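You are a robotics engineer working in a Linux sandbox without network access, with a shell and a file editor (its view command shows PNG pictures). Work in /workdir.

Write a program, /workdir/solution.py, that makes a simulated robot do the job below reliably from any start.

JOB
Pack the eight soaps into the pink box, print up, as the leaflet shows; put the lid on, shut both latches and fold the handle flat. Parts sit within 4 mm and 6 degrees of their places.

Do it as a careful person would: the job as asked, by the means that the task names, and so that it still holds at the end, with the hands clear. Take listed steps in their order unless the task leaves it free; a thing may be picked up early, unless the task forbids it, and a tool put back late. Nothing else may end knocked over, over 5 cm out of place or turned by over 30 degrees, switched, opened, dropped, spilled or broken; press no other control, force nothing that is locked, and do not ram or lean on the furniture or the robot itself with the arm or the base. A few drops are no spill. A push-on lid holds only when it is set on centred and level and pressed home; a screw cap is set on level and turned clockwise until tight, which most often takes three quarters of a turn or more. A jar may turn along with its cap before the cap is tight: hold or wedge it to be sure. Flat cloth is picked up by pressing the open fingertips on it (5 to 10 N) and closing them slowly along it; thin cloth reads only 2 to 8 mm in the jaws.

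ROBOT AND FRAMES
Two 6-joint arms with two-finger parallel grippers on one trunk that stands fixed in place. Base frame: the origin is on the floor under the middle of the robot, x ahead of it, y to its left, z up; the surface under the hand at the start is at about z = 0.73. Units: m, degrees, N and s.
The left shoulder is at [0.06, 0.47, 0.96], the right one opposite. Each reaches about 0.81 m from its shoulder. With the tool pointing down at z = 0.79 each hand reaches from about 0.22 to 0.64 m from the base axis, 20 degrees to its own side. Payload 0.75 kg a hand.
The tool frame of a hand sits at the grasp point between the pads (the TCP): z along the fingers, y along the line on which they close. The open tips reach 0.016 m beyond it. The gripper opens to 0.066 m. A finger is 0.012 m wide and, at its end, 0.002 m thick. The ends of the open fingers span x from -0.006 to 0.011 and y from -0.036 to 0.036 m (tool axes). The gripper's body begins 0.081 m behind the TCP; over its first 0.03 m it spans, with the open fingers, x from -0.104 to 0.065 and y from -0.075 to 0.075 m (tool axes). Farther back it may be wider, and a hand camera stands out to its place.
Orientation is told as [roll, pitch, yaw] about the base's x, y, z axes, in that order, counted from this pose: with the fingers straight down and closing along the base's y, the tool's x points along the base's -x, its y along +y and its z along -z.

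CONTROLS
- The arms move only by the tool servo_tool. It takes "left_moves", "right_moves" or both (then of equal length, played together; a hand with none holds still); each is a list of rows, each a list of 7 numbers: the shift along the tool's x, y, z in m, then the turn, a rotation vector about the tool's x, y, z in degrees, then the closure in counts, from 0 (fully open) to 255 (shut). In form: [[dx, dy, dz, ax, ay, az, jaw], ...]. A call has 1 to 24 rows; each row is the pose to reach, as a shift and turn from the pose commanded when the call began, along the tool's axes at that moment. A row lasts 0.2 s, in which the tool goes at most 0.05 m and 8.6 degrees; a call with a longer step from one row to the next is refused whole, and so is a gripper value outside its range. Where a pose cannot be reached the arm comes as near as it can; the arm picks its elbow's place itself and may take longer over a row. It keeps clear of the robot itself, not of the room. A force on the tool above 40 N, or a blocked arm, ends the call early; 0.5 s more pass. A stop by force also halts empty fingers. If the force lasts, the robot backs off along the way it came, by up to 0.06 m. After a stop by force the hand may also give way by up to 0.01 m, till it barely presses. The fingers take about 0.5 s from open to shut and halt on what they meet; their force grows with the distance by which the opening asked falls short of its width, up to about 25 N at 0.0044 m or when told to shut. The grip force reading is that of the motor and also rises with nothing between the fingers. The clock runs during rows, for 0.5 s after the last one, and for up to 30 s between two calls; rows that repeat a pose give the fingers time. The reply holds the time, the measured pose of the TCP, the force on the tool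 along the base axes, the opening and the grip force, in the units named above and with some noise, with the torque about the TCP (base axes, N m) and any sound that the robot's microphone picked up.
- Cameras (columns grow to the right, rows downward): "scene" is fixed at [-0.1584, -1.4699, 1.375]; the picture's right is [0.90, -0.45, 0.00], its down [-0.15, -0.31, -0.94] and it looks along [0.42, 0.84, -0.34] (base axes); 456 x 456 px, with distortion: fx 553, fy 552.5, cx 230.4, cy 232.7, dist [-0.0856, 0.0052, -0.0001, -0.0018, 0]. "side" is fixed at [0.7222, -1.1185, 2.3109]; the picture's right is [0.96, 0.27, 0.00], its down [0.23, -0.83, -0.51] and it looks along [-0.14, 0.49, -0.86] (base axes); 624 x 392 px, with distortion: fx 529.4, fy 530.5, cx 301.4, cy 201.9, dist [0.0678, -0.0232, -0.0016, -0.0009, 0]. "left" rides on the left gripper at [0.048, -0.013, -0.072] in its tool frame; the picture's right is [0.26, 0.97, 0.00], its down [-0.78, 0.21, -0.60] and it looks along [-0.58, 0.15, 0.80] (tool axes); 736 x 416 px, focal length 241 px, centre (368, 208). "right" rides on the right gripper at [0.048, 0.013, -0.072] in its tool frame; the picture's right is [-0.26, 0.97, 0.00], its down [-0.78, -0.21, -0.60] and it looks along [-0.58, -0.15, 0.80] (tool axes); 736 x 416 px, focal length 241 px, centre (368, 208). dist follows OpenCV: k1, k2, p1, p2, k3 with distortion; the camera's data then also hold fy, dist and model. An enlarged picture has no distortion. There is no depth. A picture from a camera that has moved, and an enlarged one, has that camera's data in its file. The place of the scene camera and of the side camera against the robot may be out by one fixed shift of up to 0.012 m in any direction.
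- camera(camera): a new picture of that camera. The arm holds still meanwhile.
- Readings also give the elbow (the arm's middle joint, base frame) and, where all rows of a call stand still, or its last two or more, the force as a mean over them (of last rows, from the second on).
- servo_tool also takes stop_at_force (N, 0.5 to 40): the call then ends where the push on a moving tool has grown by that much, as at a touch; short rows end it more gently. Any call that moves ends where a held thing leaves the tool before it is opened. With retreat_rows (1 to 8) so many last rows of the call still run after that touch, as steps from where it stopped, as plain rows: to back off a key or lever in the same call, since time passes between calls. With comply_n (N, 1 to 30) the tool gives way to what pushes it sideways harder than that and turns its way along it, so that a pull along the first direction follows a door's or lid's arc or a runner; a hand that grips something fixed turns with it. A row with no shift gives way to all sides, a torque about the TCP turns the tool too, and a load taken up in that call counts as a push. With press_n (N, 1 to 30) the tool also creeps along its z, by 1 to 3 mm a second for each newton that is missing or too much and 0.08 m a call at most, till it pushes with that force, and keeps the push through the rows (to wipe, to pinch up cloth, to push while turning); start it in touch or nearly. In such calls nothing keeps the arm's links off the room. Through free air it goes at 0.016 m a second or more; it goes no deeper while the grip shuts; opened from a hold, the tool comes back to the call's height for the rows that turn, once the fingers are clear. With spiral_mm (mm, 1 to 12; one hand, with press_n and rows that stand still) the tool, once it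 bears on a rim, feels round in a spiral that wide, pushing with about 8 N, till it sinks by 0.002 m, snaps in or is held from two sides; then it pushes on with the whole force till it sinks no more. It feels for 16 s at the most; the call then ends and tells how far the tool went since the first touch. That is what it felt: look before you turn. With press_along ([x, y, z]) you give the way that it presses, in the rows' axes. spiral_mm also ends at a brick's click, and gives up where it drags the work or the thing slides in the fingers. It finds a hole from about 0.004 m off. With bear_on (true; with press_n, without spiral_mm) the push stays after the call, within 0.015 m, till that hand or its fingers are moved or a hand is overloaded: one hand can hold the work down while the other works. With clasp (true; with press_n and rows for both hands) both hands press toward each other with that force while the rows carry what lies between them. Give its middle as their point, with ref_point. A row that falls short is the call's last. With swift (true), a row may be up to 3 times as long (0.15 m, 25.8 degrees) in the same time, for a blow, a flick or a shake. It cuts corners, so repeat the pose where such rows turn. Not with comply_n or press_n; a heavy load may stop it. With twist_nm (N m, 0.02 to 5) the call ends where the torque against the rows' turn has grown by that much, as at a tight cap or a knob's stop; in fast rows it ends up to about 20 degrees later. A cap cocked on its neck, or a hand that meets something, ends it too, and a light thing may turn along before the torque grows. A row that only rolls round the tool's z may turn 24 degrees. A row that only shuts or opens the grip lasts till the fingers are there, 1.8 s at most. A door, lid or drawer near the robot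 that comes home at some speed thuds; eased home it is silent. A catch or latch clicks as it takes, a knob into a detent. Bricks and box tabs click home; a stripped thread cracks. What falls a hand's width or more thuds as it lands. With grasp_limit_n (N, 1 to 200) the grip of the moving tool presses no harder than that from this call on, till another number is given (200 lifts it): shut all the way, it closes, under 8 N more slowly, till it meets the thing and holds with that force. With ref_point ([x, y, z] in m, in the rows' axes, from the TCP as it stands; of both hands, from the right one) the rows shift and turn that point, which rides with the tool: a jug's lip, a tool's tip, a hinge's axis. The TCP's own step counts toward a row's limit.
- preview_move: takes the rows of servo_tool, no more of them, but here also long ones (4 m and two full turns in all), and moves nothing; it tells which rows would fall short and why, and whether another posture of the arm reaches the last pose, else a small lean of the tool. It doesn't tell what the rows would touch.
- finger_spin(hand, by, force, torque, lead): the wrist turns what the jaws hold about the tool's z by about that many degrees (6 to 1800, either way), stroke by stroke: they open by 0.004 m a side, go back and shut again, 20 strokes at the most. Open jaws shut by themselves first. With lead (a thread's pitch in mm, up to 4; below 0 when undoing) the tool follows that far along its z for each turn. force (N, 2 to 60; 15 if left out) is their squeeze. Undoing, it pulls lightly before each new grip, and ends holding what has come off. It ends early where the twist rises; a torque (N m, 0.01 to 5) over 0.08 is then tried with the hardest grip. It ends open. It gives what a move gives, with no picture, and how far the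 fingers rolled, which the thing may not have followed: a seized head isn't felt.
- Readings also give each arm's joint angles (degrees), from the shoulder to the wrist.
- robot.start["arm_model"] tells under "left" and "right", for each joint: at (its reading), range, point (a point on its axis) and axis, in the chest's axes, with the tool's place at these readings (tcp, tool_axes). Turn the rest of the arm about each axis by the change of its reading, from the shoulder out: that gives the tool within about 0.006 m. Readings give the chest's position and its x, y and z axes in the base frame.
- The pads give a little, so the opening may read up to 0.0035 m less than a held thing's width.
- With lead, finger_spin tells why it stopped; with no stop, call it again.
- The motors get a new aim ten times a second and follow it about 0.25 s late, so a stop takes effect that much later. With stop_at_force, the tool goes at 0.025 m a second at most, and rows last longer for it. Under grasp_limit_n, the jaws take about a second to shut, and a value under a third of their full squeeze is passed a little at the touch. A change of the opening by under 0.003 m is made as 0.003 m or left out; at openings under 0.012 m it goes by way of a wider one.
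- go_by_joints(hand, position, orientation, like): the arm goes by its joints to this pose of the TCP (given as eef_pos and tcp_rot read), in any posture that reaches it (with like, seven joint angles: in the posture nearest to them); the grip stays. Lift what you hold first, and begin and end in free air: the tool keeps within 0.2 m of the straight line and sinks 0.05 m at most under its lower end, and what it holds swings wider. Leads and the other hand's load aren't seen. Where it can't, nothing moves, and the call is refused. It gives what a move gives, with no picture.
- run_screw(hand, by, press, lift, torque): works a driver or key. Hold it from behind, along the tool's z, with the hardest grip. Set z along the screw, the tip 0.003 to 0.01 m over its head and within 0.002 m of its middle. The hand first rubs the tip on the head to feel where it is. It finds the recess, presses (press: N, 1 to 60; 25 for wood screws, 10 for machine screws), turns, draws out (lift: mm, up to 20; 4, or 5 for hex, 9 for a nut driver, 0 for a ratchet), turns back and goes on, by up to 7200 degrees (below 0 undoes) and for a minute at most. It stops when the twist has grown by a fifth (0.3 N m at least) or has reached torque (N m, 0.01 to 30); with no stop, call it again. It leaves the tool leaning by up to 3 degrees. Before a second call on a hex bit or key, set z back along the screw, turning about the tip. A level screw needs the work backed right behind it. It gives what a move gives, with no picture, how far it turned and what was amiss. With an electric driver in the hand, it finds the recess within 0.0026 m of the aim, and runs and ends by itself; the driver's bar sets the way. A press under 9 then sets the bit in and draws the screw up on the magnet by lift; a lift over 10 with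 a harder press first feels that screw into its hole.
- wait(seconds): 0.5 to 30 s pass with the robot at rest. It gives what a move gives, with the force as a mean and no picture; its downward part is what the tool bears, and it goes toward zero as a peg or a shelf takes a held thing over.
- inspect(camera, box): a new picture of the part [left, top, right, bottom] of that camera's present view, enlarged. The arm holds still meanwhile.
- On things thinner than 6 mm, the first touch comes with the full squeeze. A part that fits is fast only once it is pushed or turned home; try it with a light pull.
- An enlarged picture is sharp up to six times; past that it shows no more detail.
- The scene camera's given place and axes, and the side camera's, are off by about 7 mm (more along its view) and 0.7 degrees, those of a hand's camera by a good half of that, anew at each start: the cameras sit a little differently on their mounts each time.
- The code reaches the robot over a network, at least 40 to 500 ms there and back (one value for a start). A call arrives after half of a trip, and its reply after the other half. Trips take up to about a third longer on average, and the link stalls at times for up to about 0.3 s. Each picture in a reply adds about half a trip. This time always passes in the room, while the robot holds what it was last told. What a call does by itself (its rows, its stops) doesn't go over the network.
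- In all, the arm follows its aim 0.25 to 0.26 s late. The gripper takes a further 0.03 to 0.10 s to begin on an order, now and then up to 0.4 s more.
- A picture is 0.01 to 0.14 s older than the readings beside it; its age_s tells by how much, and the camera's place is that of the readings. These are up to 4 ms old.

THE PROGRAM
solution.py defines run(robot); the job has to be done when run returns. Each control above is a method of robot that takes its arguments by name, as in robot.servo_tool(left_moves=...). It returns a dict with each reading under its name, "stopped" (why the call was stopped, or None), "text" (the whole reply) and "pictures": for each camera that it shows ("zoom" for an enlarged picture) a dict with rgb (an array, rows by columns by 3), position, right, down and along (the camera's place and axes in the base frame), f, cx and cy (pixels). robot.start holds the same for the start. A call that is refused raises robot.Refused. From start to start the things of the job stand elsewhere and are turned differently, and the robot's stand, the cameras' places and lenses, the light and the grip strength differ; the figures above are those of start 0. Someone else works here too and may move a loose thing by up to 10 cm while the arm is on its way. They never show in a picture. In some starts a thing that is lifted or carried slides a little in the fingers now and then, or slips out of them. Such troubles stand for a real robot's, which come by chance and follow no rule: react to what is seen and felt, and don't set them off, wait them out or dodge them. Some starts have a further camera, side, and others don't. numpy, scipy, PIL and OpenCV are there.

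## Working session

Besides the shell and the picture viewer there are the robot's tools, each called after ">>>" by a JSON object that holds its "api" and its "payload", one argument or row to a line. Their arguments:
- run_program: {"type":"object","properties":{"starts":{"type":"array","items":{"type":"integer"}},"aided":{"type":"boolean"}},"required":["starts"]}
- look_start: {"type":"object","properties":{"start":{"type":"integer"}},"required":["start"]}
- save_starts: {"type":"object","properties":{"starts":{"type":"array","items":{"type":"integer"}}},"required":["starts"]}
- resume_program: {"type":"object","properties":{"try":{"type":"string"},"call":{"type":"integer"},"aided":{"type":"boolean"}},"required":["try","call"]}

Start 0 reads:
time_s: 0.0
left_eef_pos: [0.3343, 0.1186, 1.0428]
left_tcp_rot: [0.6, 0.4, -0.1]
left_contact_force: [0.5, 0.1, 0.5]
left_ft_torque: [-0.01, 0.0, 0.01]
left_finger_gap: 0.066
left_grip_force: 0.1
left_joint angles: [52.0, 17.8, 0.0, 69.3, 0.0, 93.6, 51.9]
left_elbow: [0.1511, 0.3529, 1.227]
right_eef_pos: [0.2973, -0.1925, 1.1366]
right_tcp_rot: [-0.5, 0.3, 0.0]
right_contact_force: [-0.1, 1.2, 0.3]
right_ft_torque: [-0.02, 0.01, 0.0]
right_finger_gap: 0.066
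right_grip_force: 0.0
right_joint angles: [49.5, 3.6, 0.0, 70.8, 0.0, 106.2, 49.4]
right_elbow: [0.1108, -0.411, 1.256]
chest position: [-0.0002, 0.0, 0.96]
chest axes: [[1.0, 0.0, 0.0], [0.0, 1.0, 0.0], [0.0, 0.0, 1.0]]
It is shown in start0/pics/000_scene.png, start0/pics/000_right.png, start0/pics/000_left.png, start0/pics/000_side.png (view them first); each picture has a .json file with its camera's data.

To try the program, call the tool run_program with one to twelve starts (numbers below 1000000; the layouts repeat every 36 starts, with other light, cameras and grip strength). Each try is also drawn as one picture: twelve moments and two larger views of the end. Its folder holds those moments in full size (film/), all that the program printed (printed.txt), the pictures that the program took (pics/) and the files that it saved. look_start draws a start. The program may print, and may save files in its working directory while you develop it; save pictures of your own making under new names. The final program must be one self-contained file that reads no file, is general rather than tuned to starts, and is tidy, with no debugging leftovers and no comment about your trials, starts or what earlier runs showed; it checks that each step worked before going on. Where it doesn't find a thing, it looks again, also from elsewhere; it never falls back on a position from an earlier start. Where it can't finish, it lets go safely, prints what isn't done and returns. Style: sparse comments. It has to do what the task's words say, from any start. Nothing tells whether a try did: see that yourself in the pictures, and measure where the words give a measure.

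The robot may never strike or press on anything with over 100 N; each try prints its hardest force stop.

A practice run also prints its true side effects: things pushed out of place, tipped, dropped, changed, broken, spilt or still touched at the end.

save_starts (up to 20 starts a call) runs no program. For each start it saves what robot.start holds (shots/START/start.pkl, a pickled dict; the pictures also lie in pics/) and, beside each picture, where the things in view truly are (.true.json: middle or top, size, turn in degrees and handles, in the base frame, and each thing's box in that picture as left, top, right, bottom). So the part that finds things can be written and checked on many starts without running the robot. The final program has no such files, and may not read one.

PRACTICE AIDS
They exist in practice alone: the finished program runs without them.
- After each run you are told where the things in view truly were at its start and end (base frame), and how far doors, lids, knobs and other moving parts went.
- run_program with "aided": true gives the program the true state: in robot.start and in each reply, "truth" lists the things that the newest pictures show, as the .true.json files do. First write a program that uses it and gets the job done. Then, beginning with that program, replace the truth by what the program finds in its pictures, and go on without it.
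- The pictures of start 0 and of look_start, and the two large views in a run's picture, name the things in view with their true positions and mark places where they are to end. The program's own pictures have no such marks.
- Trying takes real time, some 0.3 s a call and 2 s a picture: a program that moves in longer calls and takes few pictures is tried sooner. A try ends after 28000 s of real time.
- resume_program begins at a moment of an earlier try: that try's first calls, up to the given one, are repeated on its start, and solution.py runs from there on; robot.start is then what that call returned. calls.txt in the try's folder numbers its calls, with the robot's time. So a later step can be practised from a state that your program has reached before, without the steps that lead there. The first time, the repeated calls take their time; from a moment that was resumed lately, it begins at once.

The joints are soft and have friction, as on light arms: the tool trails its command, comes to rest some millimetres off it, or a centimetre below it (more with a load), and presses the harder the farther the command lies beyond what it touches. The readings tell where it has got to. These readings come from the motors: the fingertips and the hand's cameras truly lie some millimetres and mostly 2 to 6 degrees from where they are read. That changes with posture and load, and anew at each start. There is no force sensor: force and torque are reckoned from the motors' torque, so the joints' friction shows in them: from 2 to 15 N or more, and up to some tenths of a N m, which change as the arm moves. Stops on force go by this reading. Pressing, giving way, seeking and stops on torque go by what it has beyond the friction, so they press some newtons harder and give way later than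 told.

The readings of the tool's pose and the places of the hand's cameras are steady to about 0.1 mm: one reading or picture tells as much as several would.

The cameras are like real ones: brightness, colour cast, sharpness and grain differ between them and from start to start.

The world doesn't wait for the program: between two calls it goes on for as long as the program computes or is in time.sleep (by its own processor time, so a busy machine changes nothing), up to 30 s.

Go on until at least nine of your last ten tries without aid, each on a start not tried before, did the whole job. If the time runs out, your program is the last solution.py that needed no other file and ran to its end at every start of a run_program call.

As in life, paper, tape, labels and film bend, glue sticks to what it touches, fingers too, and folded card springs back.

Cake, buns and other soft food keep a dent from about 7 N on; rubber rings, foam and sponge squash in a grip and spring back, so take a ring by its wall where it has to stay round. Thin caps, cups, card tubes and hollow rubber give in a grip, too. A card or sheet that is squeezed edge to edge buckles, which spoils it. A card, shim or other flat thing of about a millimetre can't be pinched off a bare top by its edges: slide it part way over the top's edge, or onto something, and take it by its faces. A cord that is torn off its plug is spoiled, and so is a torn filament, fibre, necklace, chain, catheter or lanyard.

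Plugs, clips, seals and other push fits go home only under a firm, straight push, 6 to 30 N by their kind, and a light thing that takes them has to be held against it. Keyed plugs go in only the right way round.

```bash
cd /workdir; ls -laR . | head -50; for f in start0/pics/*.json; do echo $f; cat $f; echo; done; nproc; free -g; python3 -c "import cv2, scipy, numpy; print(cv2.__version__, scipy.__version__, numpy.__version__)"; pip list 2>/dev/null
```

```text
.:
total 16
drwxr-xr-x  4 agent agent 4096 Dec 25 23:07 .
drwxr-xr-x 22 root  root  4096 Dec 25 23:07 ..
drwxr-xr-x  2 agent agent 4096 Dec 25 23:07 pics
drwxr-xr-x  3 agent agent 4096 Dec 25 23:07 start0

./pics:
total 8
drwxr-xr-x 2 agent agent 4096 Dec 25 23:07 .
drwxr-xr-x 4 agent agent 4096 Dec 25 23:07 ..

./start0:
total 12
drwxr-xr-x 3 agent agent 4096 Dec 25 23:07 .
drwxr-xr-x 4 agent agent 4096 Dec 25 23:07 ..
drwxr-xr-x 2 agent agent 4096 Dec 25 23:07 pics

./start0/pics:
total 1468
drwxr-xr-x 2 agent agent   4096 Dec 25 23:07 .
drwxr-xr-x 3 agent agent   4096 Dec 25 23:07 ..
-rw-r--r-- 1 agent agent    196 Jan  1  1970 000_left.json
-rw-r--r-- 1 agent agent 379195 Jan  1  1970 000_left.png
-rw-r--r-- 1 agent agent    201 Jan  1  1970 000_right.json
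-rw-r--r-- 1 agent agent 396939 Jan  1  1970 000_right.png
-rw-r--r-- 1 agent agent    276 Jan  1  1970 000_scene.json
-rw-r--r-- 1 agent agent 314698 Jan  1  1970 000_scene.png
-rw-r--r-- 1 agent agent    275 Jan  1  1970 000_side.json
-rw-r--r-- 1 agent agent 382995 Jan  1  1970 000_side.png
start0/pics/000_left.json
{"position": [0.2866, 0.1054, 1.1149], "right": [-0.2548, 0.9669, 0.0132], "down": [0.78, 0.1974, 0.5938], "along": [0.5716, 0.1616, -0.8045], "f": 241.3, "cx": 368.0, "cy": 208.0, "age_s": 0.019}
start0/pics/000_right.json
{"position": [0.2491, -0.1785, 1.2095], "right": [0.2554, 0.9669, -0.0074], "down": [0.7788, -0.2012, 0.5941], "along": [0.5729, -0.1576, -0.8043], "f": 241.3, "cx": 368.0, "cy": 208.0, "age_s": 0.014}
start0/pics/000_scene.json
{"position": [-0.1584, -1.4699, 1.375], "right": [0.895, -0.4462, 0.0], "down": [-0.1535, -0.308, -0.9389], "along": [0.4189, 0.8403, -0.3441], "f": 553.0, "cx": 230.4, "cy": 232.7, "fy": 552.5, "dist": [-0.0856, 0.0052, -0.0001, -0.0018, 0], "model": "radial", "age_s": 0.09}
start0/pics/000_side.json
{"position": [0.7222, -1.1185, 2.3109], "right": [0.962, 0.273, 0.0], "down": [0.2342, -0.8254, -0.5136], "along": [-0.1402, 0.4941, -0.858], "f": 529.4, "cx": 301.4, "cy": 201.9, "fy": 530.5, "dist": [0.0678, -0.0232, -0.0016, -0.0009, 0], "model": "radial", "age_s": 0.056}
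2
               total        used        free      shared  buff/cache   available
Mem:               3           0           3           0           0           3
Swap:              0           0           0
4.12.0 1.16.1 2.3.5
```

View /workdir/start0/pics/000_scene.png

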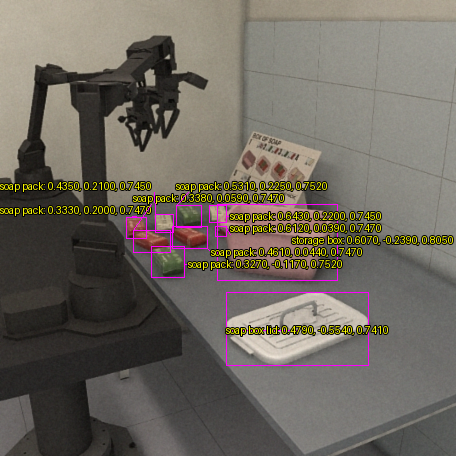

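View /workdir/start0/pics/000_right.png

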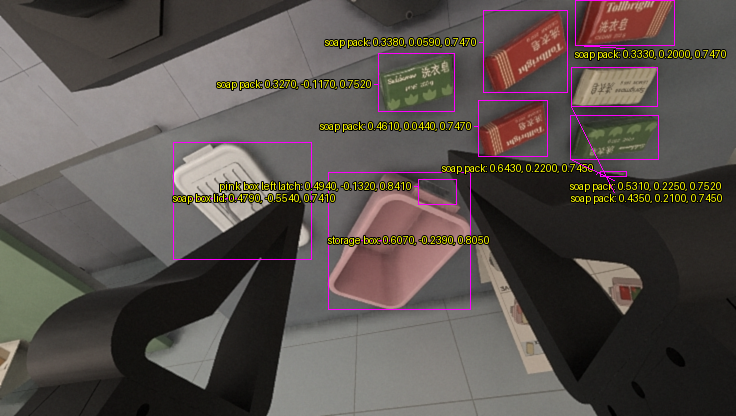

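View /workdir/start0/pics/000_left.png

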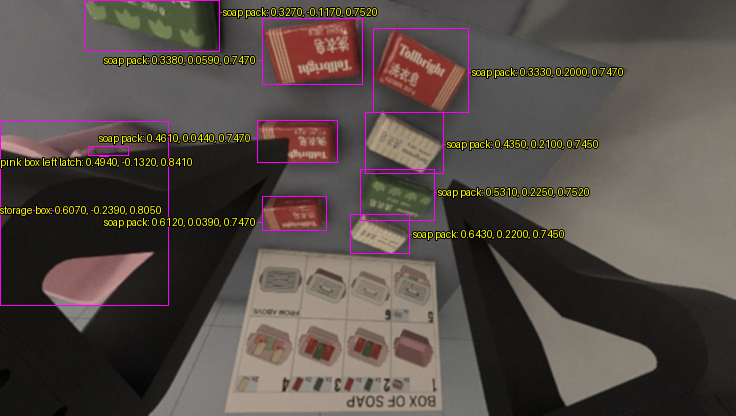

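View /workdir/start0/pics/000_side.png

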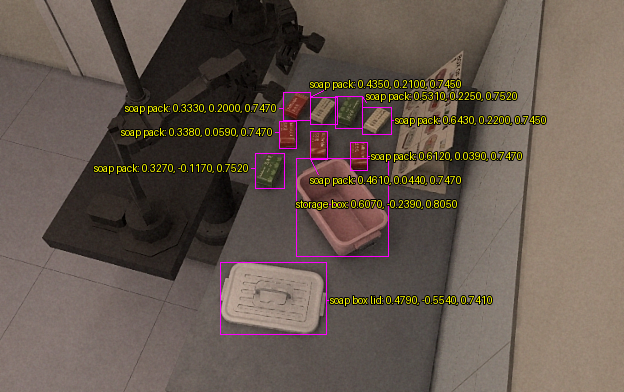

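>>> {"api": "save_starts", "payload": {
  "starts": [0,1,2,3,4,5,6,7,8,9,10,11,12,13,14,15,16,17,18,19]
}}

```text
shots/0: start.pkl, pics/000_scene.true.json, pics/000_right.true.json, pics/000_left.true.json, pics/000_side.true.json
shots/1: start.pkl, pics/000_scene.true.json, pics/000_right.true.json, pics/000_left.true.json, pics/000_side.true.json
shots/2: start.pkl, pics/000_scene.true.json, pics/000_right.true.json, pics/000_left.true.json, pics/000_side.true.json
shots/3: start.pkl, pics/000_scene.true.json, pics/000_right.true.json, pics/000_left.true.json, pics/000_side.true.json
shots/4: start.pkl, pics/000_scene.true.json, pics/000_right.true.json, pics/000_left.true.json, pics/000_side.true.json
shots/5: start.pkl, pics/000_scene.true.json, pics/000_right.true.json, pics/000_left.true.json, pics/000_side.true.json
shots/6: start.pkl, pics/000_scene.true.json, pics/000_right.true.json, pics/000_left.true.json, pics/000_side.true.json
shots/7: start.pkl, pics/000_scene.true.json, pics/000_right.true.json, pics/000_left.true.json, pics/000_side.true.json
shots/8: start.pkl, pics/000_scene.true.json, pics/000_right.true.json, pics/000_left.true.json, pics/000_side.true.json
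shots/9: start.pkl, pics/000_scene.true.json, pics/000_right.true.json, pics/000_left.true.json, pics/000_side.true.json
shots/10: start.pkl, pics/000_scene.true.json, pics/000_right.true.json, pics/000_left.true.json, pics/000_side.true.json
shots/11: start.pkl, pics/000_scene.true.json, pics/000_right.true.json, pics/000_left.true.json, pics/000_side.true.json
shots/12: start.pkl, pics/000_scene.true.json, pics/000_right.true.json, pics/000_left.true.json, pics/000_side.true.json
shots/13: start.pkl, pics/000_scene.true.json, pics/000_right.true.json, pics/000_left.true.json, pics/000_side.true.json
shots/14: start.pkl, pics/000_scene.true.json, pics/000_right.true.json, pics/000_left.true.json, pics/000_side.true.json
shots/15: start.pkl, pics/000_scene.true.json, pics/000_right.true.json, pics/000_left.true.json, pics/000_side.true.json
shots/16: start.pkl, pics/000_scene.true.json, pics/000_right.true.json, pics/000_left.true.json, pics/000_side.true.json
shots/17: start.pkl, pics/000_scene.true.json, pics/000_right.true.json, pics/000_left.true.json, pics/000_side.true.json
shots/18: start.pkl, pics/000_scene.true.json, pics/000_right.true.json, pics/000_left.true.json, pics/000_side.true.json
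shots/19: start.pkl, pics/000_scene.true.json, pics/000_right.true.json, pics/000_left.true.json, pics/000_side.true.json
```

>>> {"api": "look_start", "payload": {
  "start": 1
}}

```text
time_s: 0.0
left_eef_pos: [0.3417, 0.0933, 1.0195]
left_tcp_rot: [0.7, 0.4, -0.1]
left_contact_force: [0.3, -0.5, -0.1]
left_ft_torque: [-0.01, 0.0, -0.01]
left_finger_gap: 0.0661
left_grip_force: 0.1
left_joint angles: [53.2, 23.3, 0.0, 65.3, 0.0, 92.2, 53.1]
left_elbow: [0.1639, 0.3309, 1.2121]
right_eef_pos: [0.3297, -0.1285, 1.02]
right_tcp_rot: [-0.5, 0.5, 0.0]
right_contact_force: [-1.1, 0.2, -0.3]
right_ft_torque: [-0.02, 0.02, -0.01]
right_finger_gap: 0.0661
right_grip_force: 0.1
right_joint angles: [51.7, 15.6, 0.0, 76.9, 0.1, 88.2, 51.6]
right_elbow: [0.146, -0.3621, 1.2331]
chest position: [0.0002, -0.0001, 0.9601]
chest axes: [[1.0, 0.0, 0.0], [0.0, 1.0, 0.0], [0.0, 0.0, 1.0]]
pictures: runs/002_start1/pics/000_scene.png, runs/002_start1/pics/000_right.png, runs/002_start1/pics/000_left.png, runs/002_start1/pics/000_side.png
```

```bash
cd /workdir; ls shots/0 shots/0/pics; cat shots/0/pics/000_side.true.json; echo; python3 -c "
import pickle
d=pickle.load(open('shots/0/start.pkl','rb'))
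for k,v in d.items():
    if k=='pictures':
        for c,p in v.items(): print(c,{a:(b if a!='rgb' else b.shape) for a,b in p.items()})
    else: print(k,repr(v))
"
```

```text
shots/0:
pics
start.pkl

shots/0/pics:
000_left.json
000_left.png
000_left.true.json
000_right.json
000_right.png
000_right.true.json
000_scene.json
000_scene.png
000_scene.true.json
000_side.json
000_side.png
000_side.true.json
{"time_s": 0.0, "things": [{"name": "storage box", "centre": [0.607, -0.239, 0.805], "size": [0.322, 0.19, 0.15], "yaw": -43.0, "tilt": 0, "foot_top_z": [0.73, 0.88], "box": [296, 158, 388, 256]}, {"name": "soap pack", "centre": [0.333, 0.2, 0.747], "size": [0.113, 0.058, 0.035], "yaw": 78.0, "tilt": 0, "foot_top_z": [0.73, 0.765], "box": [283, 92, 310, 120]}, {"name": "soap pack", "centre": [0.338, 0.059, 0.747], "size": [0.113, 0.058, 0.035], "yaw": -73.0, "tilt": 0, "foot_top_z": [0.73, 0.765], "box": [279, 121, 296, 148]}, {"name": "soap pack", "centre": [0.643, 0.22, 0.745], "size": [0.113, 0.056, 0.03], "yaw": -110.0, "tilt": 0, "foot_top_z": [0.73, 0.76], "box": [362, 107, 391, 134]}, {"name": "soap pack", "centre": [0.327, -0.117, 0.752], "size": [0.121, 0.06, 0.044], "yaw": 87.0, "tilt": 0, "foot_top_z": [0.73, 0.774], "box": [255, 153, 284, 188]}, {"name": "soap pack", "centre": [0.531, 0.225, 0.752], "size": [0.121, 0.06, 0.044], "yaw": -99.0, "tilt": 0, "foot_top_z": [0.73, 0.774], "box": [335, 96, 362, 128]}, {"name": "soap pack", "centre": [0.461, 0.044, 0.747], "size": [0.113, 0.058, 0.035], "yaw": -79.0, "tilt": 0, "foot_top_z": [0.73, 0.765], "box": [310, 131, 327, 159]}, {"name": "soap pack", "centre": [0.612, 0.039, 0.747], "size": [0.113, 0.058, 0.035], "yaw": -75.0, "tilt": 0, "foot_top_z": [0.73, 0.765], "box": [350, 142, 367, 170]}, {"name": "soap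 pack", "centre": [0.435, 0.21, 0.745], "size": [0.113, 0.056, 0.03], "yaw": -105.0, "tilt": 0, "foot_top_z": [0.73, 0.76], "box": [310, 97, 337, 124]}, {"name": "soap box lid", "centre": [0.479, -0.554, 0.741], "size": [0.322, 0.2, 0.021], "yaw": -173.0, "tilt": 0, "foot_top_z": [0.73, 0.751], "box": [220, 262, 326, 334]}, {"name": "pink box left latch", "centre": [0.494, -0.132, 0.841], "handles": [[0.497, -0.135, 0.831]], "moves": "turns", "axis": [-0.69, -0.73, 0.0], "pivot": [0.492, -0.131, 0.856], "now": 168.0, "shut_open": [0.0, 168.0]}]}
stopped None
text 'time_s: 0.0\nleft_eef_pos: [0.3343, 0.1186, 1.0428]\nleft_tcp_rot: [0.6, 0.4, -0.1]\nleft_contact_force: [0.5, 0.1, 0.5]\nleft_ft_torque: [-0.01, 0.0, 0.01]\nleft_finger_gap: 0.066\nleft_grip_force: 0.1\nleft_joint angles: [52.0, 17.8, 0.0, 69.3, 0.0, 93.6, 51.9]\nleft_elbow: [0.1511, 0.3529, 1.227]\nright_eef_pos: [0.2973, -0.1925, 1.1366]\nright_tcp_rot: [-0.5, 0.3, 0.0]\nright_contact_force: [-0.1, 1.2, 0.3]\nright_ft_torque: [-0.02, 0.01, 0.0]\nright_finger_gap: 0.066\nright_grip_force: 0.0\nright_joint angles: [49.5, 3.6, 0.0, 70.8, 0.0, 106.2, 49.4]\nright_elbow: [0.1108, -0.411, 1.256]\nchest position: [-0.0002, 0.0, 0.96]\nchest axes: [[1.0, 0.0, 0.0], [0.0, 1.0, 0.0], [0.0, 0.0, 1.0]]'
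time_s 0.0
left_eef_pos [0.3343, 0.1186, 1.0428]
left_tcp_rot [0.6, 0.4, -0.1]
left_contact_force [0.5, 0.1, 0.5]
left_ft_torque [-0.01, 0.0, 0.01]
left_finger_gap 0.066
left_grip_force 0.1
left_joint angles [52.0, 17.8, 0.0, 69.3, 0.0, 93.6, 51.9]
left_elbow [0.1511, 0.3529, 1.227]
right_eef_pos [0.2973, -0.1925, 1.1366]
right_tcp_rot [-0.5, 0.3, 0.0]
right_contact_force [-0.1, 1.2, 0.3]
right_ft_torque [-0.02, 0.01, 0.0]
right_finger_gap 0.066
right_grip_force 0.0
right_joint angles [49.5, 3.6, 0.0, 70.8, 0.0, 106.2, 49.4]
right_elbow [0.1108, -0.411, 1.256]
chest position [-0.0002, 0.0, 0.96]
chest axes [[1.0, 0.0, 0.0], [0.0, 1.0, 0.0], [0.0, 0.0, 1.0]]
scene {'position': array([-0.1584, -1.4699,  1.375 ]), 'right': array([ 0.895 , -0.4462,  0.    ]), 'down': array([-0.1535, -0.308 , -0.9389]), 'along': array([ 0.4189,  0.8403, -0.3441]), 'f': 553.0, 'cx': 230.4, 'cy': 232.7, 'fy': 552.5, 'dist': array([-0.0856,  0.0052, -0.0001, -0.0018,  0.    ]), 'model': 'radial', 'age_s': 0.09, 'rgb': (456, 456, 3)}
right {'position': array([ 0.2491, -0.1785,  1.2095]), 'right': array([ 0.2554,  0.9669, -0.0074]), 'down': array([ 0.7788, -0.2012,  0.5941]), 'along': array([ 0.5729, -0.1576, -0.8043]), 'f': 241.3, 'cx': 368.0, 'cy': 208.0, 'age_s': 0.014, 'rgb': (416, 736, 3)}
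left {'position': array([0.2866, 0.1054, 1.1149]), 'right': array([-0.2548,  0.9669,  0.0132]), 'down': array([0.78  , 0.1974, 0.5938]), 'along': array([ 0.5716,  0.1616, -0.8045]), 'f': 241.3, 'cx': 368.0, 'cy': 208.0, 'age_s': 0.019, 'rgb': (416, 736, 3)}
side {'position': array([ 0.7222, -1.1185,  2.3109]), 'right': array([0.962, 0.273, 0.   ]), 'down': array([ 0.2342, -0.8254, -0.5136]), 'along': array([-0.1402,  0.4941, -0.858 ]), 'f': 529.4, 'cx': 301.4, 'cy': 201.9, 'fy': 530.5, 'dist': array([ 0.0678, -0.0232, -0.0016, -0.0009,  0.    ]), 'model': 'radial', 'age_s': 0.056, 'rgb': (392, 624, 3)}
arm_model {'left': {'at': [52.04, 17.78, 0.0, 69.33, 0.0, 93.62, 51.93], 'range': [[-175.0, 175.0], [-104.0, 70.0], [0.0, 0.0], [2.0, 178.0], [-175.0, 175.0], [-105.0, 126.0], [-175.0, 175.0]], 'point': [[0.06, 0.47, -0.048], [0.06, 0.47, 0.0], [0.06, 0.47, 0.0], [0.1512, 0.3531, 0.2675], [0.2741, 0.1956, 0.2776], [0.3355, 0.1168, 0.2826], [0.3347, 0.1179, 0.1779]], 'axis': [[0.0, 0.0, -1.0], [0.7884, 0.6152, 0.0], [0.0, 0.0, 0.0], [0.7884, 0.6152, 0.0], [-0.6144, 0.7874, -0.0504], [0.7884, 0.6152, 0.0001], [0.0077, -0.01, 0.9999]], 'slides': [False, False, False, False, False, False, False], 'tcp': [0.3341, 0.1188, 0.0829], 'tool_axes': [[-1.0, 0.001, 0.007], [0.0011, 1.0, 0.01], [-0.0069, 0.01, -0.9999]]}, 'right': {'at': [49.47, 3.6, 0.0, 70.79, -0.03, 106.19, 49.37], 'range': [[-175.0, 175.0], [-104.0, 70.0], [0.0, 0.0], [2.0, 178.0], [-175.0, 175.0], [-105.0, 126.0], [-175.0, 175.0]], 'point': [[0.06, -0.47, -0.0481], [0.06, -0.47, 0.0], [0.06, -0.47, 0.0], [0.1109, -0.4105, 0.2957], [0.236, -0.2641, 0.3495], [0.2986, -0.1909, 0.3764], [0.2979, -0.1917, 0.2717]], 'axis': [[0.0, 0.0, 1.0], [-0.7601, 0.6498, 0.0], [0.0, 0.0, 0.0], [-0.7601, 0.6498, 0.0], [0.6258, 0.7321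, 0.2691], [-0.76, 0.6499, -0.0005], [-0.0063, -0.0081, -0.9999]], 'slides': [False, False, False, False, False, False, False], 'tcp': [0.2974, -0.1925, 0.1767], 'tool_axes': [[-1.0, -0.0008, 0.0055], [-0.0009, 1.0, -0.0081], [-0.0055, -0.0081, -1.0]]}}
```

>>> {"api": "save_starts", "payload": {
  "starts": [20,21,22,23,24,25,26,27,28,29,30,31,32,33,34,35]
}}

```text
shots/20: start.pkl, pics/000_scene.true.json, pics/000_right.true.json, pics/000_left.true.json, pics/000_side.true.json
shots/21: start.pkl, pics/000_scene.true.json, pics/000_right.true.json, pics/000_left.true.json, pics/000_side.true.json
shots/22: start.pkl, pics/000_scene.true.json, pics/000_right.true.json, pics/000_left.true.json, pics/000_side.true.json
shots/23: start.pkl, pics/000_scene.true.json, pics/000_right.true.json, pics/000_left.true.json, pics/000_side.true.json
shots/24: start.pkl, pics/000_scene.true.json, pics/000_right.true.json, pics/000_left.true.json, pics/000_side.true.json
shots/25: start.pkl, pics/000_scene.true.json, pics/000_right.true.json, pics/000_left.true.json, pics/000_side.true.json
shots/26: start.pkl, pics/000_scene.true.json, pics/000_right.true.json, pics/000_left.true.json, pics/000_side.true.json
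shots/27: start.pkl, pics/000_scene.true.json, pics/000_right.true.json, pics/000_left.true.json, pics/000_side.true.json
shots/28: start.pkl, pics/000_scene.true.json, pics/000_right.true.json, pics/000_left.true.json, pics/000_side.true.json
shots/29: start.pkl, pics/000_scene.true.json, pics/000_right.true.json, pics/000_left.true.json, pics/000_side.true.json
shots/30: start.pkl, pics/000_scene.true.json, pics/000_right.true.json, pics/000_left.true.json, pics/000_side.true.json
shots/31: start.pkl, pics/000_scene.true.json, pics/000_right.true.json, pics/000_left.true.json, pics/000_side.true.json
shots/32: start.pkl, pics/000_scene.true.json, pics/000_right.true.json, pics/000_left.true.json, pics/000_side.true.json
shots/33: start.pkl, pics/000_scene.true.json, pics/000_right.true.json, pics/000_left.true.json, pics/000_side.true.json
shots/34: start.pkl, pics/000_scene.true.json, pics/000_right.true.json, pics/000_left.true.json, pics/000_side.true.json
shots/35: start.pkl, pics/000_scene.true.json, pics/000_right.true.json, pics/000_left.true.json, pics/000_side.true.json
```

View /workdir/runs/002_start1/pics/000_side.png

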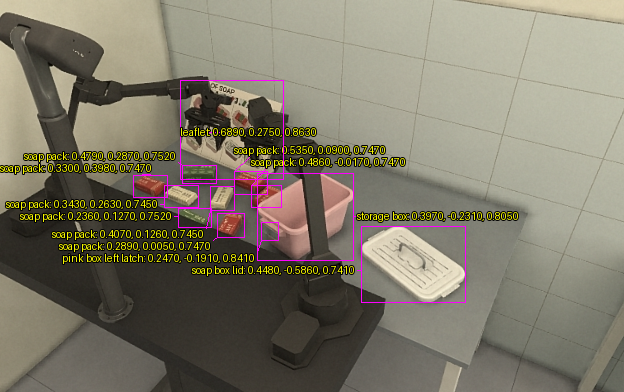

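```bash
cd /workdir; cat > layouts.py <<'E'
import json,glob,pickle,numpy as np
def truth(s):
    T={}
    for f in sorted(glob.glob(f'shots/{s}/pics/*.true.json')):
        for t in json.load(open(f))['things']:
            T[(t['name'],tuple(t['centre']))]=t
    return list(T.values())
if __name__=='__main__':
  for s in range(36):
    d=pickle.load(open(f'shots/{s}/start.pkl','rb'))
    T=truth(s)
    print('==',s,list(d['pictures']),'scene',d['pictures']['scene']['position'], 'side',d['pictures'].get('side',{}).get('position'))
    for t in T:
        if t['name']!='soap pack': print('  ',t['name'],t['centre'],t.get('size'),t.get('yaw'),{k:v for k,v in t.items() if k not in('name','centre','size','yaw','box','foot_top_z','tilt')} if s<2 else '')
    print('   soaps',[(t['centre'][0],t['centre'][1],int(t['size'][2]*1000),int(t['yaw'])) + ((t['tilt'],) if t['tilt'] else ()) for t in T if t['name']=='soap pack'])
E
python3 layouts.py | cut -c1-330 | head -90
```

```text
== 0 ['scene', 'right', 'left', 'side'] scene [-0.1584 -1.4699  1.375 ] side [ 0.7222 -1.1185  2.3109]
   storage box [0.607, -0.239, 0.805] [0.322, 0.19, 0.15] -43.0 {}
   soap box lid [0.479, -0.554, 0.741] [0.322, 0.2, 0.021] -173.0 {}
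   pink box left latch [0.494, -0.132, 0.841] None None {'handles': [[0.497, -0.135, 0.831]], 'moves': 'turns', 'axis': [-0.69, -0.73, 0.0], 'pivot': [0.492, -0.131, 0.856], 'now': 168.0, 'shut_open': [0.0, 168.0]}
   soaps [(0.333, 0.2, 35, 78), (0.338, 0.059, 35, -73), (0.643, 0.22, 30, -110), (0.327, -0.117, 44, 87), (0.531, 0.225, 44, -99), (0.461, 0.044, 35, -79), (0.612, 0.039, 35, -75), (0.435, 0.21, 30, -105)]
== 1 ['scene', 'right', 'left', 'side'] scene [-1.4616 -0.399   1.9152] side [-0.7657 -0.8885  1.9124]
   storage box [0.397, -0.231, 0.805] [0.322, 0.19, 0.15] -15.0 {}
   soap box lid [0.448, -0.586, 0.741] [0.322, 0.2, 0.021] 68.0 {}
   pink box left latch [0.247, -0.191, 0.841] None None {'handles': [[0.25, -0.192, 0.831]], 'moves': 'turns', 'axis': [-0.26, -0.97, 0.0], 'pivot': [0.245, -0.191, 0.856], 'now': 168.0, 'shut_open': [0.0, 168.0]}
   leaflet [0.689, 0.275, 0.863] [0.42, 0.193, 0.265] -94.0 {}
   soaps [(0.33, 0.398, 35, -90), (0.486, -0.017, 35, -3), (0.407, 0.126, 30, 19), (0.236, 0.127, 44, -96), (0.479, 0.287, 44, -58), (0.289, 0.005, 35, 15), (0.535, 0.09, 35, -91), (0.343, 0.263, 30, -90)]
== 2 ['scene', 'right', 'left', 'side'] scene [-1.556  -0.5366  2.0373] side [ 0.5385 -0.881   2.0763]
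   storage box [0.499, -0.145, 0.805] [0.322, 0.19, 0.15] -91.0 
   soap box lid [0.504, -0.517, 0.741] [0.322, 0.2, 0.021] 29.0 
   pink box left latch [0.502, 0.01, 0.841] None None 
   pink box right latch [0.497, -0.301, 0.841] None None 
   soaps [(0.331, 0.215, 35, -85), (0.342, 0.06, 35, 88), (0.634, 0.251, 30, -95), (0.336, -0.162, 44, 99), (0.535, 0.267, 44, -90), (0.458, 0.117, 35, -74), (0.597, 0.101, 35, -60), (0.448, 0.318, 30, 82)]
== 3 ['scene', 'right', 'left', 'side'] scene [ 0.2467 -1.4531  1.9244] side [-1.0203 -2.0606  2.2565]
   storage box [0.426, -0.316, 0.805] [0.322, 0.19, 0.15] 0.0 
   soap box lid [0.395, -0.603, 0.741] [0.322, 0.2, 0.021] 82.0 
   pink box left latch [0.27, -0.317, 0.841] None None 
   soaps [(0.297, 0.18, 35, -107), (0.573, -0.158, 35, 172), (0.576, 0.201, 30, -102), (0.276, -0.054, 44, 108), (0.473, 0.17, 44, -96), (0.421, -0.021, 35, 70), (0.535, 0.004, 35, -104), (0.385, 0.168, 30, -90)]
== 4 ['scene', 'right', 'left', 'side'] scene [-0.7513 -0.8503  1.865 ] side [-1.0539 -1.466   2.1636]
   storage box [0.468, -0.27, 0.805] [0.322, 0.19, 0.15] 104.0 
   soap box lid [0.467, -0.631, 0.741] [0.322, 0.2, 0.021] -176.0 
   pink box left latch [0.506, -0.421, 0.841] None None 
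   soap lid carry handle [0.467, -0.631, 0.773] None None 
   soaps [(0.291, 0.196, 35, -96), (0.477, -0.015, 35, -96), (0.586, 0.16, 30, -129), (0.302, 0.013, 44, 83), (0.482, 0.163, 44, -90), (0.386, 0.005, 35, -88), (0.581, 0.008, 35, -103), (0.378, 0.165, 30, -95)]
== 5 ['scene', 'right', 'left', 'side'] scene [ 0.0554 -1.0861  1.6304] side [-1.0104 -0.3318  2.3027]
   storage box [0.554, -0.239, 0.805] [0.322, 0.19, 0.15] 174.0 
   soap box lid [0.427, -0.563, 0.741] [0.322, 0.2, 0.021] 174.0 
   pink box right latch [0.399, -0.223, 0.841] None None 
   soaps [(0.293, 0.264, 35, -95), (0.485, -0.03, 35, 153), (0.585, 0.118, 30, -106), (0.321, -0.08, 44, -99), (0.468, 0.205, 44, -90), (0.378, 0.105, 35, -90), (0.278, 0.083, 35, 81), (0.383, 0.286, 30, -91)]
== 6 ['scene', 'right', 'left', 'side'] scene [-1.0059 -0.7264  1.7649] side [-0.3463 -1.7278  2.0263]
   storage box [0.502, -0.217, 0.805] [0.322, 0.19, 0.15] 89.0 
   soap box lid [0.448, -0.571, 0.741] [0.322, 0.2, 0.021] -18.0 
   pink box left latch [0.499, -0.373, 0.841] None None 
   soaps [(0.28, 0.212, 35, -93), (0.488, 0.046, 35, -97), (0.555, 0.32, 30, -163), (0.31, -0.083, 44, 83), (0.464, 0.192, 44, -88), (0.355, 0.06, 35, -112), (0.597, 0.044, 35, 112), (0.377, 0.216, 30, -80)]
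== 7 ['scene', 'right', 'left', 'side'] scene [-0.1282 -0.0166  1.4758] side [ 0.0378 -1.2767  1.3146]
   storage box [0.438, -0.25, 0.805] [0.322, 0.19, 0.15] -90.0 
   soap box lid [0.47, -0.618, 0.741] [0.322, 0.2, 0.021] -108.0 
   pink box left latch [0.438, -0.094, 0.841] None None 
   pink box right latch [0.438, -0.406, 0.841] None None 
   soap lid carry handle [0.47, -0.618, 0.773] None None 
   soaps [(0.275, 0.161, 35, 58), (0.356, -0.008, 35, 122), (0.587, 0.234, 30, -23), (0.284, -0.207, 44, -97), (0.474, 0.202, 44, -90), (0.638, -0.18, 35, -15), (0.565, -0.021, 35, -17), (0.379, 0.196, 30, -91)]
== 8 ['scene', 'right', 'left', 'side'] scene [-0.0584 -1.4956  1.7961] side [-1.0115 -1.2105  1.7987]
   storage box [0.428, -0.265, 0.805] [0.322, 0.19, 0.15] -95.0 
   soap box lid [0.512, -0.666, 0.741] [0.322, 0.2, 0.021] 172.0 
   pink box right latch [0.414, -0.42, 0.841] None None 
   soaps [(0.286, 0.204, 35, -72), (0.547, -0.012, 35, 169), (0.595, 0.177, 30, -91), (0.264, -0.014, 44, -96), (0.474, 0.204, 44, -102), (0.389, 0.01, 35, -153), (0.61, -0.31, 35, 89), (0.375, 0.168, 30, -89)]
== 9 ['scene', 'right', 'left', 'side'] scene [-0.1826 -1.2363  1.6249] side [-1.2583 -0.488   2.0772]
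   storage box [0.572, -0.27, 0.805] [0.322, 0.19, 0.15] -179.0 
   soap box lid [0.488, -0.667, 0.741] [0.322, 0.2, 0.021] -51.0 
   pink box right latch [0.416, -0.271, 0.841] None None 
   soaps [(0.301, 0.121, 35, -84), (0.464, -0.001, 35, -87), (0.486, 0.145, 30, 92), (0.316, -0.146, 44, 38), (0.52, 0.291, 44, 5), (0.386, 0.005, 35, -88), (0.578, -0.018, 35, -123), (0.399, 0.228, 30, 97)]
== 10 ['scene', 'right', 'left', 'side'] scene [-1.6093 -0.6881  1.7911] side [-0.9296 -0.5152  2.2165]
   storage box [0.629, -0.281, 0.805] [0.322, 0.19, 0.15] 156.0 
   soap box lid [0.531, -0.622, 0.741] [0.322, 0.2, 0.021] -163.0 
   pink box right latch [0.487, -0.218, 0.841] None None 
   soaps [(0.326, 0.3, 35, 68), (0.361, -0.26, 35, -118), (0.629, 0.251, 30, -111), (0.357, -0.076, 44, -8), (0.523, 0.21, 44, 85), (0.473, 0.066, 35, -77), (0.599, 0.022, 35, -40), (0.431, 0.26, 30, -102)]
== 11 ['scene', 'right', 'left', 'side'] scene [-0.4454 -1.4063  1.8853] side [-1.3217 -0.9415  1.8878]
   storage box [0.622, -0.324, 0.805] [0.322, 0.19, 0.15] -167.0 
   soap box lid [0.578, -0.658, 0.741] [0.322, 0.2, 0.021] -93.0 
   pink box right latch [0.47, -0.358, 0.841] None None 
   soaps [(0.386, 0.2, 35, 65), (0.601, -0.091, 35, -89), (0.695, 0.166, 30, -107), (0.389, -0.134, 44, 81), (0.586, 0.184, 44, -88), (0.51, -0.058, 35, -85), (0.68, -0.099, 35, 94), (0.5, 0.09, 30, -81)]
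== 12 ['scene', 'right', 'left', 'side'] scene [-1.2541 -0.7105  1.7043] side [ 0.4346 -0.9985  2.1859]
   storage box [0.502, -0.269, 0.805] [0.322, 0.19, 0.15] -7.0 
   soap box lid [0.452, -0.669, 0.741] [0.322, 0.2, 0.021] 139.0 
   pink box left latch [0.348, -0.248, 0.841] None None 
   soaps [(0.294, 0.156, 35, -78), (0.478, -0.009, 35, -95), (0.584, 0.115, 30, 103), (0.282, -0.03, 44, -85), (0.489, 0.153, 44, -86), (0.378, -0.001, 35, -96), (0.597, -0.089, 35, -7), (0.389, 0.185, 30, -101)]
== 13 ['scene', 'right', 'left', 'side'] scene [-1.168  -0.7785  1.5492] side [ 0.803  -0.8062  2.2393]
   storage box [0.404, -0.229, 0.805] [0.322, 0.19, 0.15] 5.0 
   soap box lid [0.483, -0.592, 0.741] [0.322, 0.2, 0.021] 130.0 
   pink box left latch [0.248, -0.242, 0.841] None None 
   pink box right latch [0.559, -0.216, 0.841] None None 
   soaps [(0.331, 0.319, 35, 34), (0.476, -0.044, 35, -150), (0.574, 0.266, 30, -95), (0.308, 0.09, 44, 9), (0.452, 0.334, 44, -78), (0.468, 0.165, 35, -105), (0.592, 0.029, 35, 91), (0.304, -0.014, 30, 11)]
== 14 ['scene', 'right', 'left', 'side'] scene [-1.1796 -0.651   1.8849] side [-0.5393 -1.1687  2.3307]
   storage box [0.411, -0.313, 0.805] [0.322, 0.19, 0.15] 177.0 
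   soap box lid [0.49, -0.62, 0.741] [0.322, 0.2, 0.021] 149.0 
   pink box right latch [0.255, -0.306, 0.841] None None 
   soaps [(0.232, 0.173, 35, -94), (0.426, 0.032, 35, -81), (0.531, 0.154, 30, -87), (0.23, 0.017, 44, -80), (0.434, 0.193, 44, 89), (0.442, -0.114, 35, -119), (0.548, -0.041, 35, 92), (0.327, 0.141, 30, -92)]
== 15 ['scene', 'right', 'left', 'side'] scene [ 0.8139 -1.0205  1.8834] side [-0.0292 -1.0866  1.8855]
   storage box [0.452, -0.234, 0.805] [0.322, 0.19, 0.15] 15.0 
   soap box lid [0.569, -0.6, 0.741] [0.322, 0.2, 0.021] -36.0 
   pink box left latch [0.301, -0.274, 0.841] None None 
   pink box right latch [0.602, -0.195, 0.841] None None 
   soaps [(0.297, 0.239, 35, -98), (0.498, -0.029, 35, 10), (0.647, 0.282, 30, 81), (0.283, 0.039, 44, -100), (0.497, 0.258, 44, -140), (0.386, 0.038, 35, -88), (0.628, 0.052, 35, -103), (0.383, 0.17, 30, -94)]
== 16 ['scene', 'right', 'left', 'side'] scene [-1.1297 -0.6993  1.8721] side [ 0.2877 -0.8927  2.2658]
   storage box [0.444, -0.268, 0.805] [0.322, 0.19, 0.15] 4.0 
   soap box lid [0.476, -0.601, 0.741] [0.322, 0.2, 0.021] 55.0 
```

```bash
cd /workdir; cat > plotlay.py <<'E'
from layouts import *
import cv2
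W=np.full((6*330,6*330,3),255,np.uint8)
for s in range(36):
    im=W[(s//6)*330:(s//6+1)*330,(s%6)*330:(s%6+1)*330]
    def P(x,y): return (int((0.6-y)*220),int(300-x*290*0.76))
    for t in truth(s):
        if 'size' not in t: continue
        c=np.array(t['centre'][:2]);a=np.radians(t['yaw']);u=np.array([np.cos(a),np.sin(a)]);v=np.array([-u[1],u[0]])
        pts=[c+i*u*t['size'][0]/2+j*v*t['size'][1]/2 for i,j in((1,1),(1,-1),(-1,-1),(-1,1))]
        col={'storage box':(200,100,255),'soap box lid':(100,100,100),'leaflet':(255,0,0)}.get(t['name'])
        if col is None: col={35:(0,0,255),44:(0,160,0),30:(0,200,200)}.get(int(round(t['size'][2]*1000)),(0,0,0))
        cv2.polylines(im,[np.array([P(*p) for p in pts])],True,col,2)
        cv2.line(im,P(*c),P(*(c+u*t['size'][0]/2)),col,1)
    for y in(.47,-.47):
        cv2.circle(im,P(.06,y),4,(0,0,0),-1);cv2.circle(im,P(.06,y),int(.62*220),(200,200,200),1)
    cv2.putText(im,str(s),(5,20),0,.7,(0,0,0),2)
    cv2.rectangle(im,(0,0),(329,329),(0,0,0),1)
cv2.imwrite('pics/lay.png',W)
E
python3 plotlay.py; python3 layouts.py | grep -E "==|leaflet" | cut -c1-160 | tail -40; python3 - <<'E'
import sys; sys.path.insert(0,'/workdir')
import os; os.chdir('/workdir')
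from layouts import *
seen=set()
for s in range(36):
    for t in truth(s):
        k=(t['name'],tuple(t.get('size',[])))
        if k not in seen: seen.add(k); print(s,t)
E
```

```text
== 0 ['scene', 'right', 'left', 'side'] scene [-0.1584 -1.4699  1.375 ] side [ 0.7222 -1.1185  2.3109]
== 1 ['scene', 'right', 'left', 'side'] scene [-1.4616 -0.399   1.9152] side [-0.7657 -0.8885  1.9124]
   leaflet [0.689, 0.275, 0.863] [0.42, 0.193, 0.265] -94.0 {}
== 2 ['scene', 'right', 'left', 'side'] scene [-1.556  -0.5366  2.0373] side [ 0.5385 -0.881   2.0763]
== 3 ['scene', 'right', 'left', 'side'] scene [ 0.2467 -1.4531  1.9244] side [-1.0203 -2.0606  2.2565]
== 4 ['scene', 'right', 'left', 'side'] scene [-0.7513 -0.8503  1.865 ] side [-1.0539 -1.466   2.1636]
== 5 ['scene', 'right', 'left', 'side'] scene [ 0.0554 -1.0861  1.6304] side [-1.0104 -0.3318  2.3027]
== 6 ['scene', 'right', 'left', 'side'] scene [-1.0059 -0.7264  1.7649] side [-0.3463 -1.7278  2.0263]
== 7 ['scene', 'right', 'left', 'side'] scene [-0.1282 -0.0166  1.4758] side [ 0.0378 -1.2767  1.3146]
== 8 ['scene', 'right', 'left', 'side'] scene [-0.0584 -1.4956  1.7961] side [-1.0115 -1.2105  1.7987]
== 9 ['scene', 'right', 'left', 'side'] scene [-0.1826 -1.2363  1.6249] side [-1.2583 -0.488   2.0772]
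== 10 ['scene', 'right', 'left', 'side'] scene [-1.6093 -0.6881  1.7911] side [-0.9296 -0.5152  2.2165]
== 11 ['scene', 'right', 'left', 'side'] scene [-0.4454 -1.4063  1.8853] side [-1.3217 -0.9415  1.8878]
== 12 ['scene', 'right', 'left', 'side'] scene [-1.2541 -0.7105  1.7043] side [ 0.4346 -0.9985  2.1859]
== 13 ['scene', 'right', 'left', 'side'] scene [-1.168  -0.7785  1.5492] side [ 0.803  -0.8062  2.2393]
== 14 ['scene', 'right', 'left', 'side'] scene [-1.1796 -0.651   1.8849] side [-0.5393 -1.1687  2.3307]
== 15 ['scene', 'right', 'left', 'side'] scene [ 0.8139 -1.0205  1.8834] side [-0.0292 -1.0866  1.8855]
== 16 ['scene', 'right', 'left', 'side'] scene [-1.1297 -0.6993  1.8721] side [ 0.2877 -0.8927  2.2658]
== 17 ['scene', 'right', 'left', 'side'] scene [-1.3306 -0.5354  1.8711] side [ 0.2616 -1.7965  2.1603]
== 18 ['scene', 'right', 'left', 'side'] scene [ 0.0869 -1.1253  1.5641] side [ 0.2805 -0.7991  2.2601]
   leaflet [0.72, 0.148, 0.863] [0.42, 0.193, 0.265] -85.0 
== 19 ['scene', 'right', 'left', 'side'] scene [-0.1131 -1.1601  1.694 ] side [-0.2426 -1.8573  1.9331]
== 20 ['scene', 'right', 'left', 'side'] scene [-1.4324 -0.8309  2.0377] side [-0.0393 -0.8337  2.3001]
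== 21 ['scene', 'right', 'left', 'side'] scene [-0.8535 -1.2171  1.9285] side [ 0.0892 -1.8153  2.0722]
== 22 ['scene', 'right', 'left', 'side'] scene [ 0.1282 -1.1952  1.4306] side [ 0.1279 -0.7963  2.3303]
== 23 ['scene', 'right', 'left', 'side'] scene [-1.5989 -1.19    1.5629] side [ 0.7472 -0.8138  2.0954]
== 24 ['scene', 'right', 'left', 'side'] scene [-1.0967 -1.1951  1.6685] side [-0.0961 -1.2244  1.3088]
== 25 ['scene', 'right', 'left', 'side'] scene [-0.1271  0.0055  1.4754] side [ 0.6853 -0.7332  2.2971]
== 26 ['scene', 'right', 'left', 'side'] scene [-0.4773 -2.3646  1.9701] side [-1.1093 -0.4035  2.2919]
== 27 ['scene', 'right', 'left', 'side'] scene [-0.1356 -0.0097  1.468 ] side [ 0.5649 -1.0223  1.7914]
== 28 ['scene', 'right', 'left', 'side'] scene [-0.1119 -0.0138  1.4955] side [ 0.2394 -1.0253  2.0613]
== 29 ['scene', 'right', 'left', 'side'] scene [-0.1121  0.0037  1.4937] side [ 0.359  -1.1689  1.3382]
== 30 ['scene', 'right', 'left', 'side'] scene [-0.1166 -0.0106  1.4881] side [ 0.2082 -1.0614  1.758 ]
== 31 ['scene', 'right', 'left', 'side'] scene [-1.2012 -0.6131  1.6192] side [ 0.672  -0.769   2.2622]
== 32 ['scene', 'right', 'left', 'side'] scene [-1.3873 -1.2516  2.1295] side [ 0.5996 -1.01    1.8617]
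== 33 ['scene', 'right', 'left', 'side'] scene [-1.2706 -0.6275  1.8579] side [-0.9251 -2.1521  2.3346]
== 34 ['scene', 'right', 'left', 'side'] scene [-0.915  -0.8205  1.6673] side [-0.1225 -1.4179  1.7726]
== 35 ['scene', 'right', 'left', 'side'] scene [ 0.3701 -1.3482  1.9709] side [-0.8341 -2.0403  2.3203]
0 {'name': 'storage box', 'centre': [0.607, -0.239, 0.805], 'size': [0.322, 0.19, 0.15], 'yaw': -43.0, 'tilt': 0, 'foot_top_z': [0.73, 0.88], 'box': [296, 158, 388, 256]}
0 {'name': 'soap pack', 'centre': [0.333, 0.2, 0.747], 'size': [0.113, 0.058, 0.035], 'yaw': 78.0, 'tilt': 0, 'foot_top_z': [0.73, 0.765], 'box': [283, 92, 310, 120]}
0 {'name': 'soap pack', 'centre': [0.643, 0.22, 0.745], 'size': [0.113, 0.056, 0.03], 'yaw': -110.0, 'tilt': 0, 'foot_top_z': [0.73, 0.76], 'box': [362, 107, 391, 134]}
0 {'name': 'soap pack', 'centre': [0.327, -0.117, 0.752], 'size': [0.121, 0.06, 0.044], 'yaw': 87.0, 'tilt': 0, 'foot_top_z': [0.73, 0.774], 'box': [255, 153, 284, 188]}
0 {'name': 'soap box lid', 'centre': [0.479, -0.554, 0.741], 'size': [0.322, 0.2, 0.021], 'yaw': -173.0, 'tilt': 0, 'foot_top_z': [0.73, 0.751], 'box': [220, 262, 326, 334]}
0 {'name': 'pink box left latch', 'centre': [0.494, -0.132, 0.841], 'handles': [[0.497, -0.135, 0.831]], 'moves': 'turns', 'axis': [-0.69, -0.73, 0.0], 'pivot': [0.492, -0.131, 0.856], 'now': 168.0, 'shut_open': [0.0, 168.0]}
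1 {'name': 'leaflet', 'centre': [0.689, 0.275, 0.863], 'size': [0.42, 0.193, 0.265], 'yaw': -94.0, 'tilt': 0, 'foot_top_z': [0.73, 0.995], 'box': [180, 80, 283, 179]}
2 {'name': 'pink box right latch', 'centre': [0.497, -0.301, 0.841], 'handles': [[0.497, -0.297, 0.831]], 'moves': 'turns', 'axis': [1.0, -0.02, 0.0], 'pivot': [0.497, -0.303, 0.856], 'now': 168.0, 'shut_open': [0.0, 168.0], 'box': [295, 209, 320, 218]}
4 {'name': 'soap lid carry handle', 'centre': [0.467, -0.631, 0.773], 'handles': [[0.467, -0.631, 0.783]], 'moves': 'turns', 'axis': [1.0, 0.07, 0.0], 'pivot': [0.467, -0.631, 0.748], 'now': 90.0, 'shut_open': [0.0, 90.0], 'box': [366, 232, 379, 251]}
```

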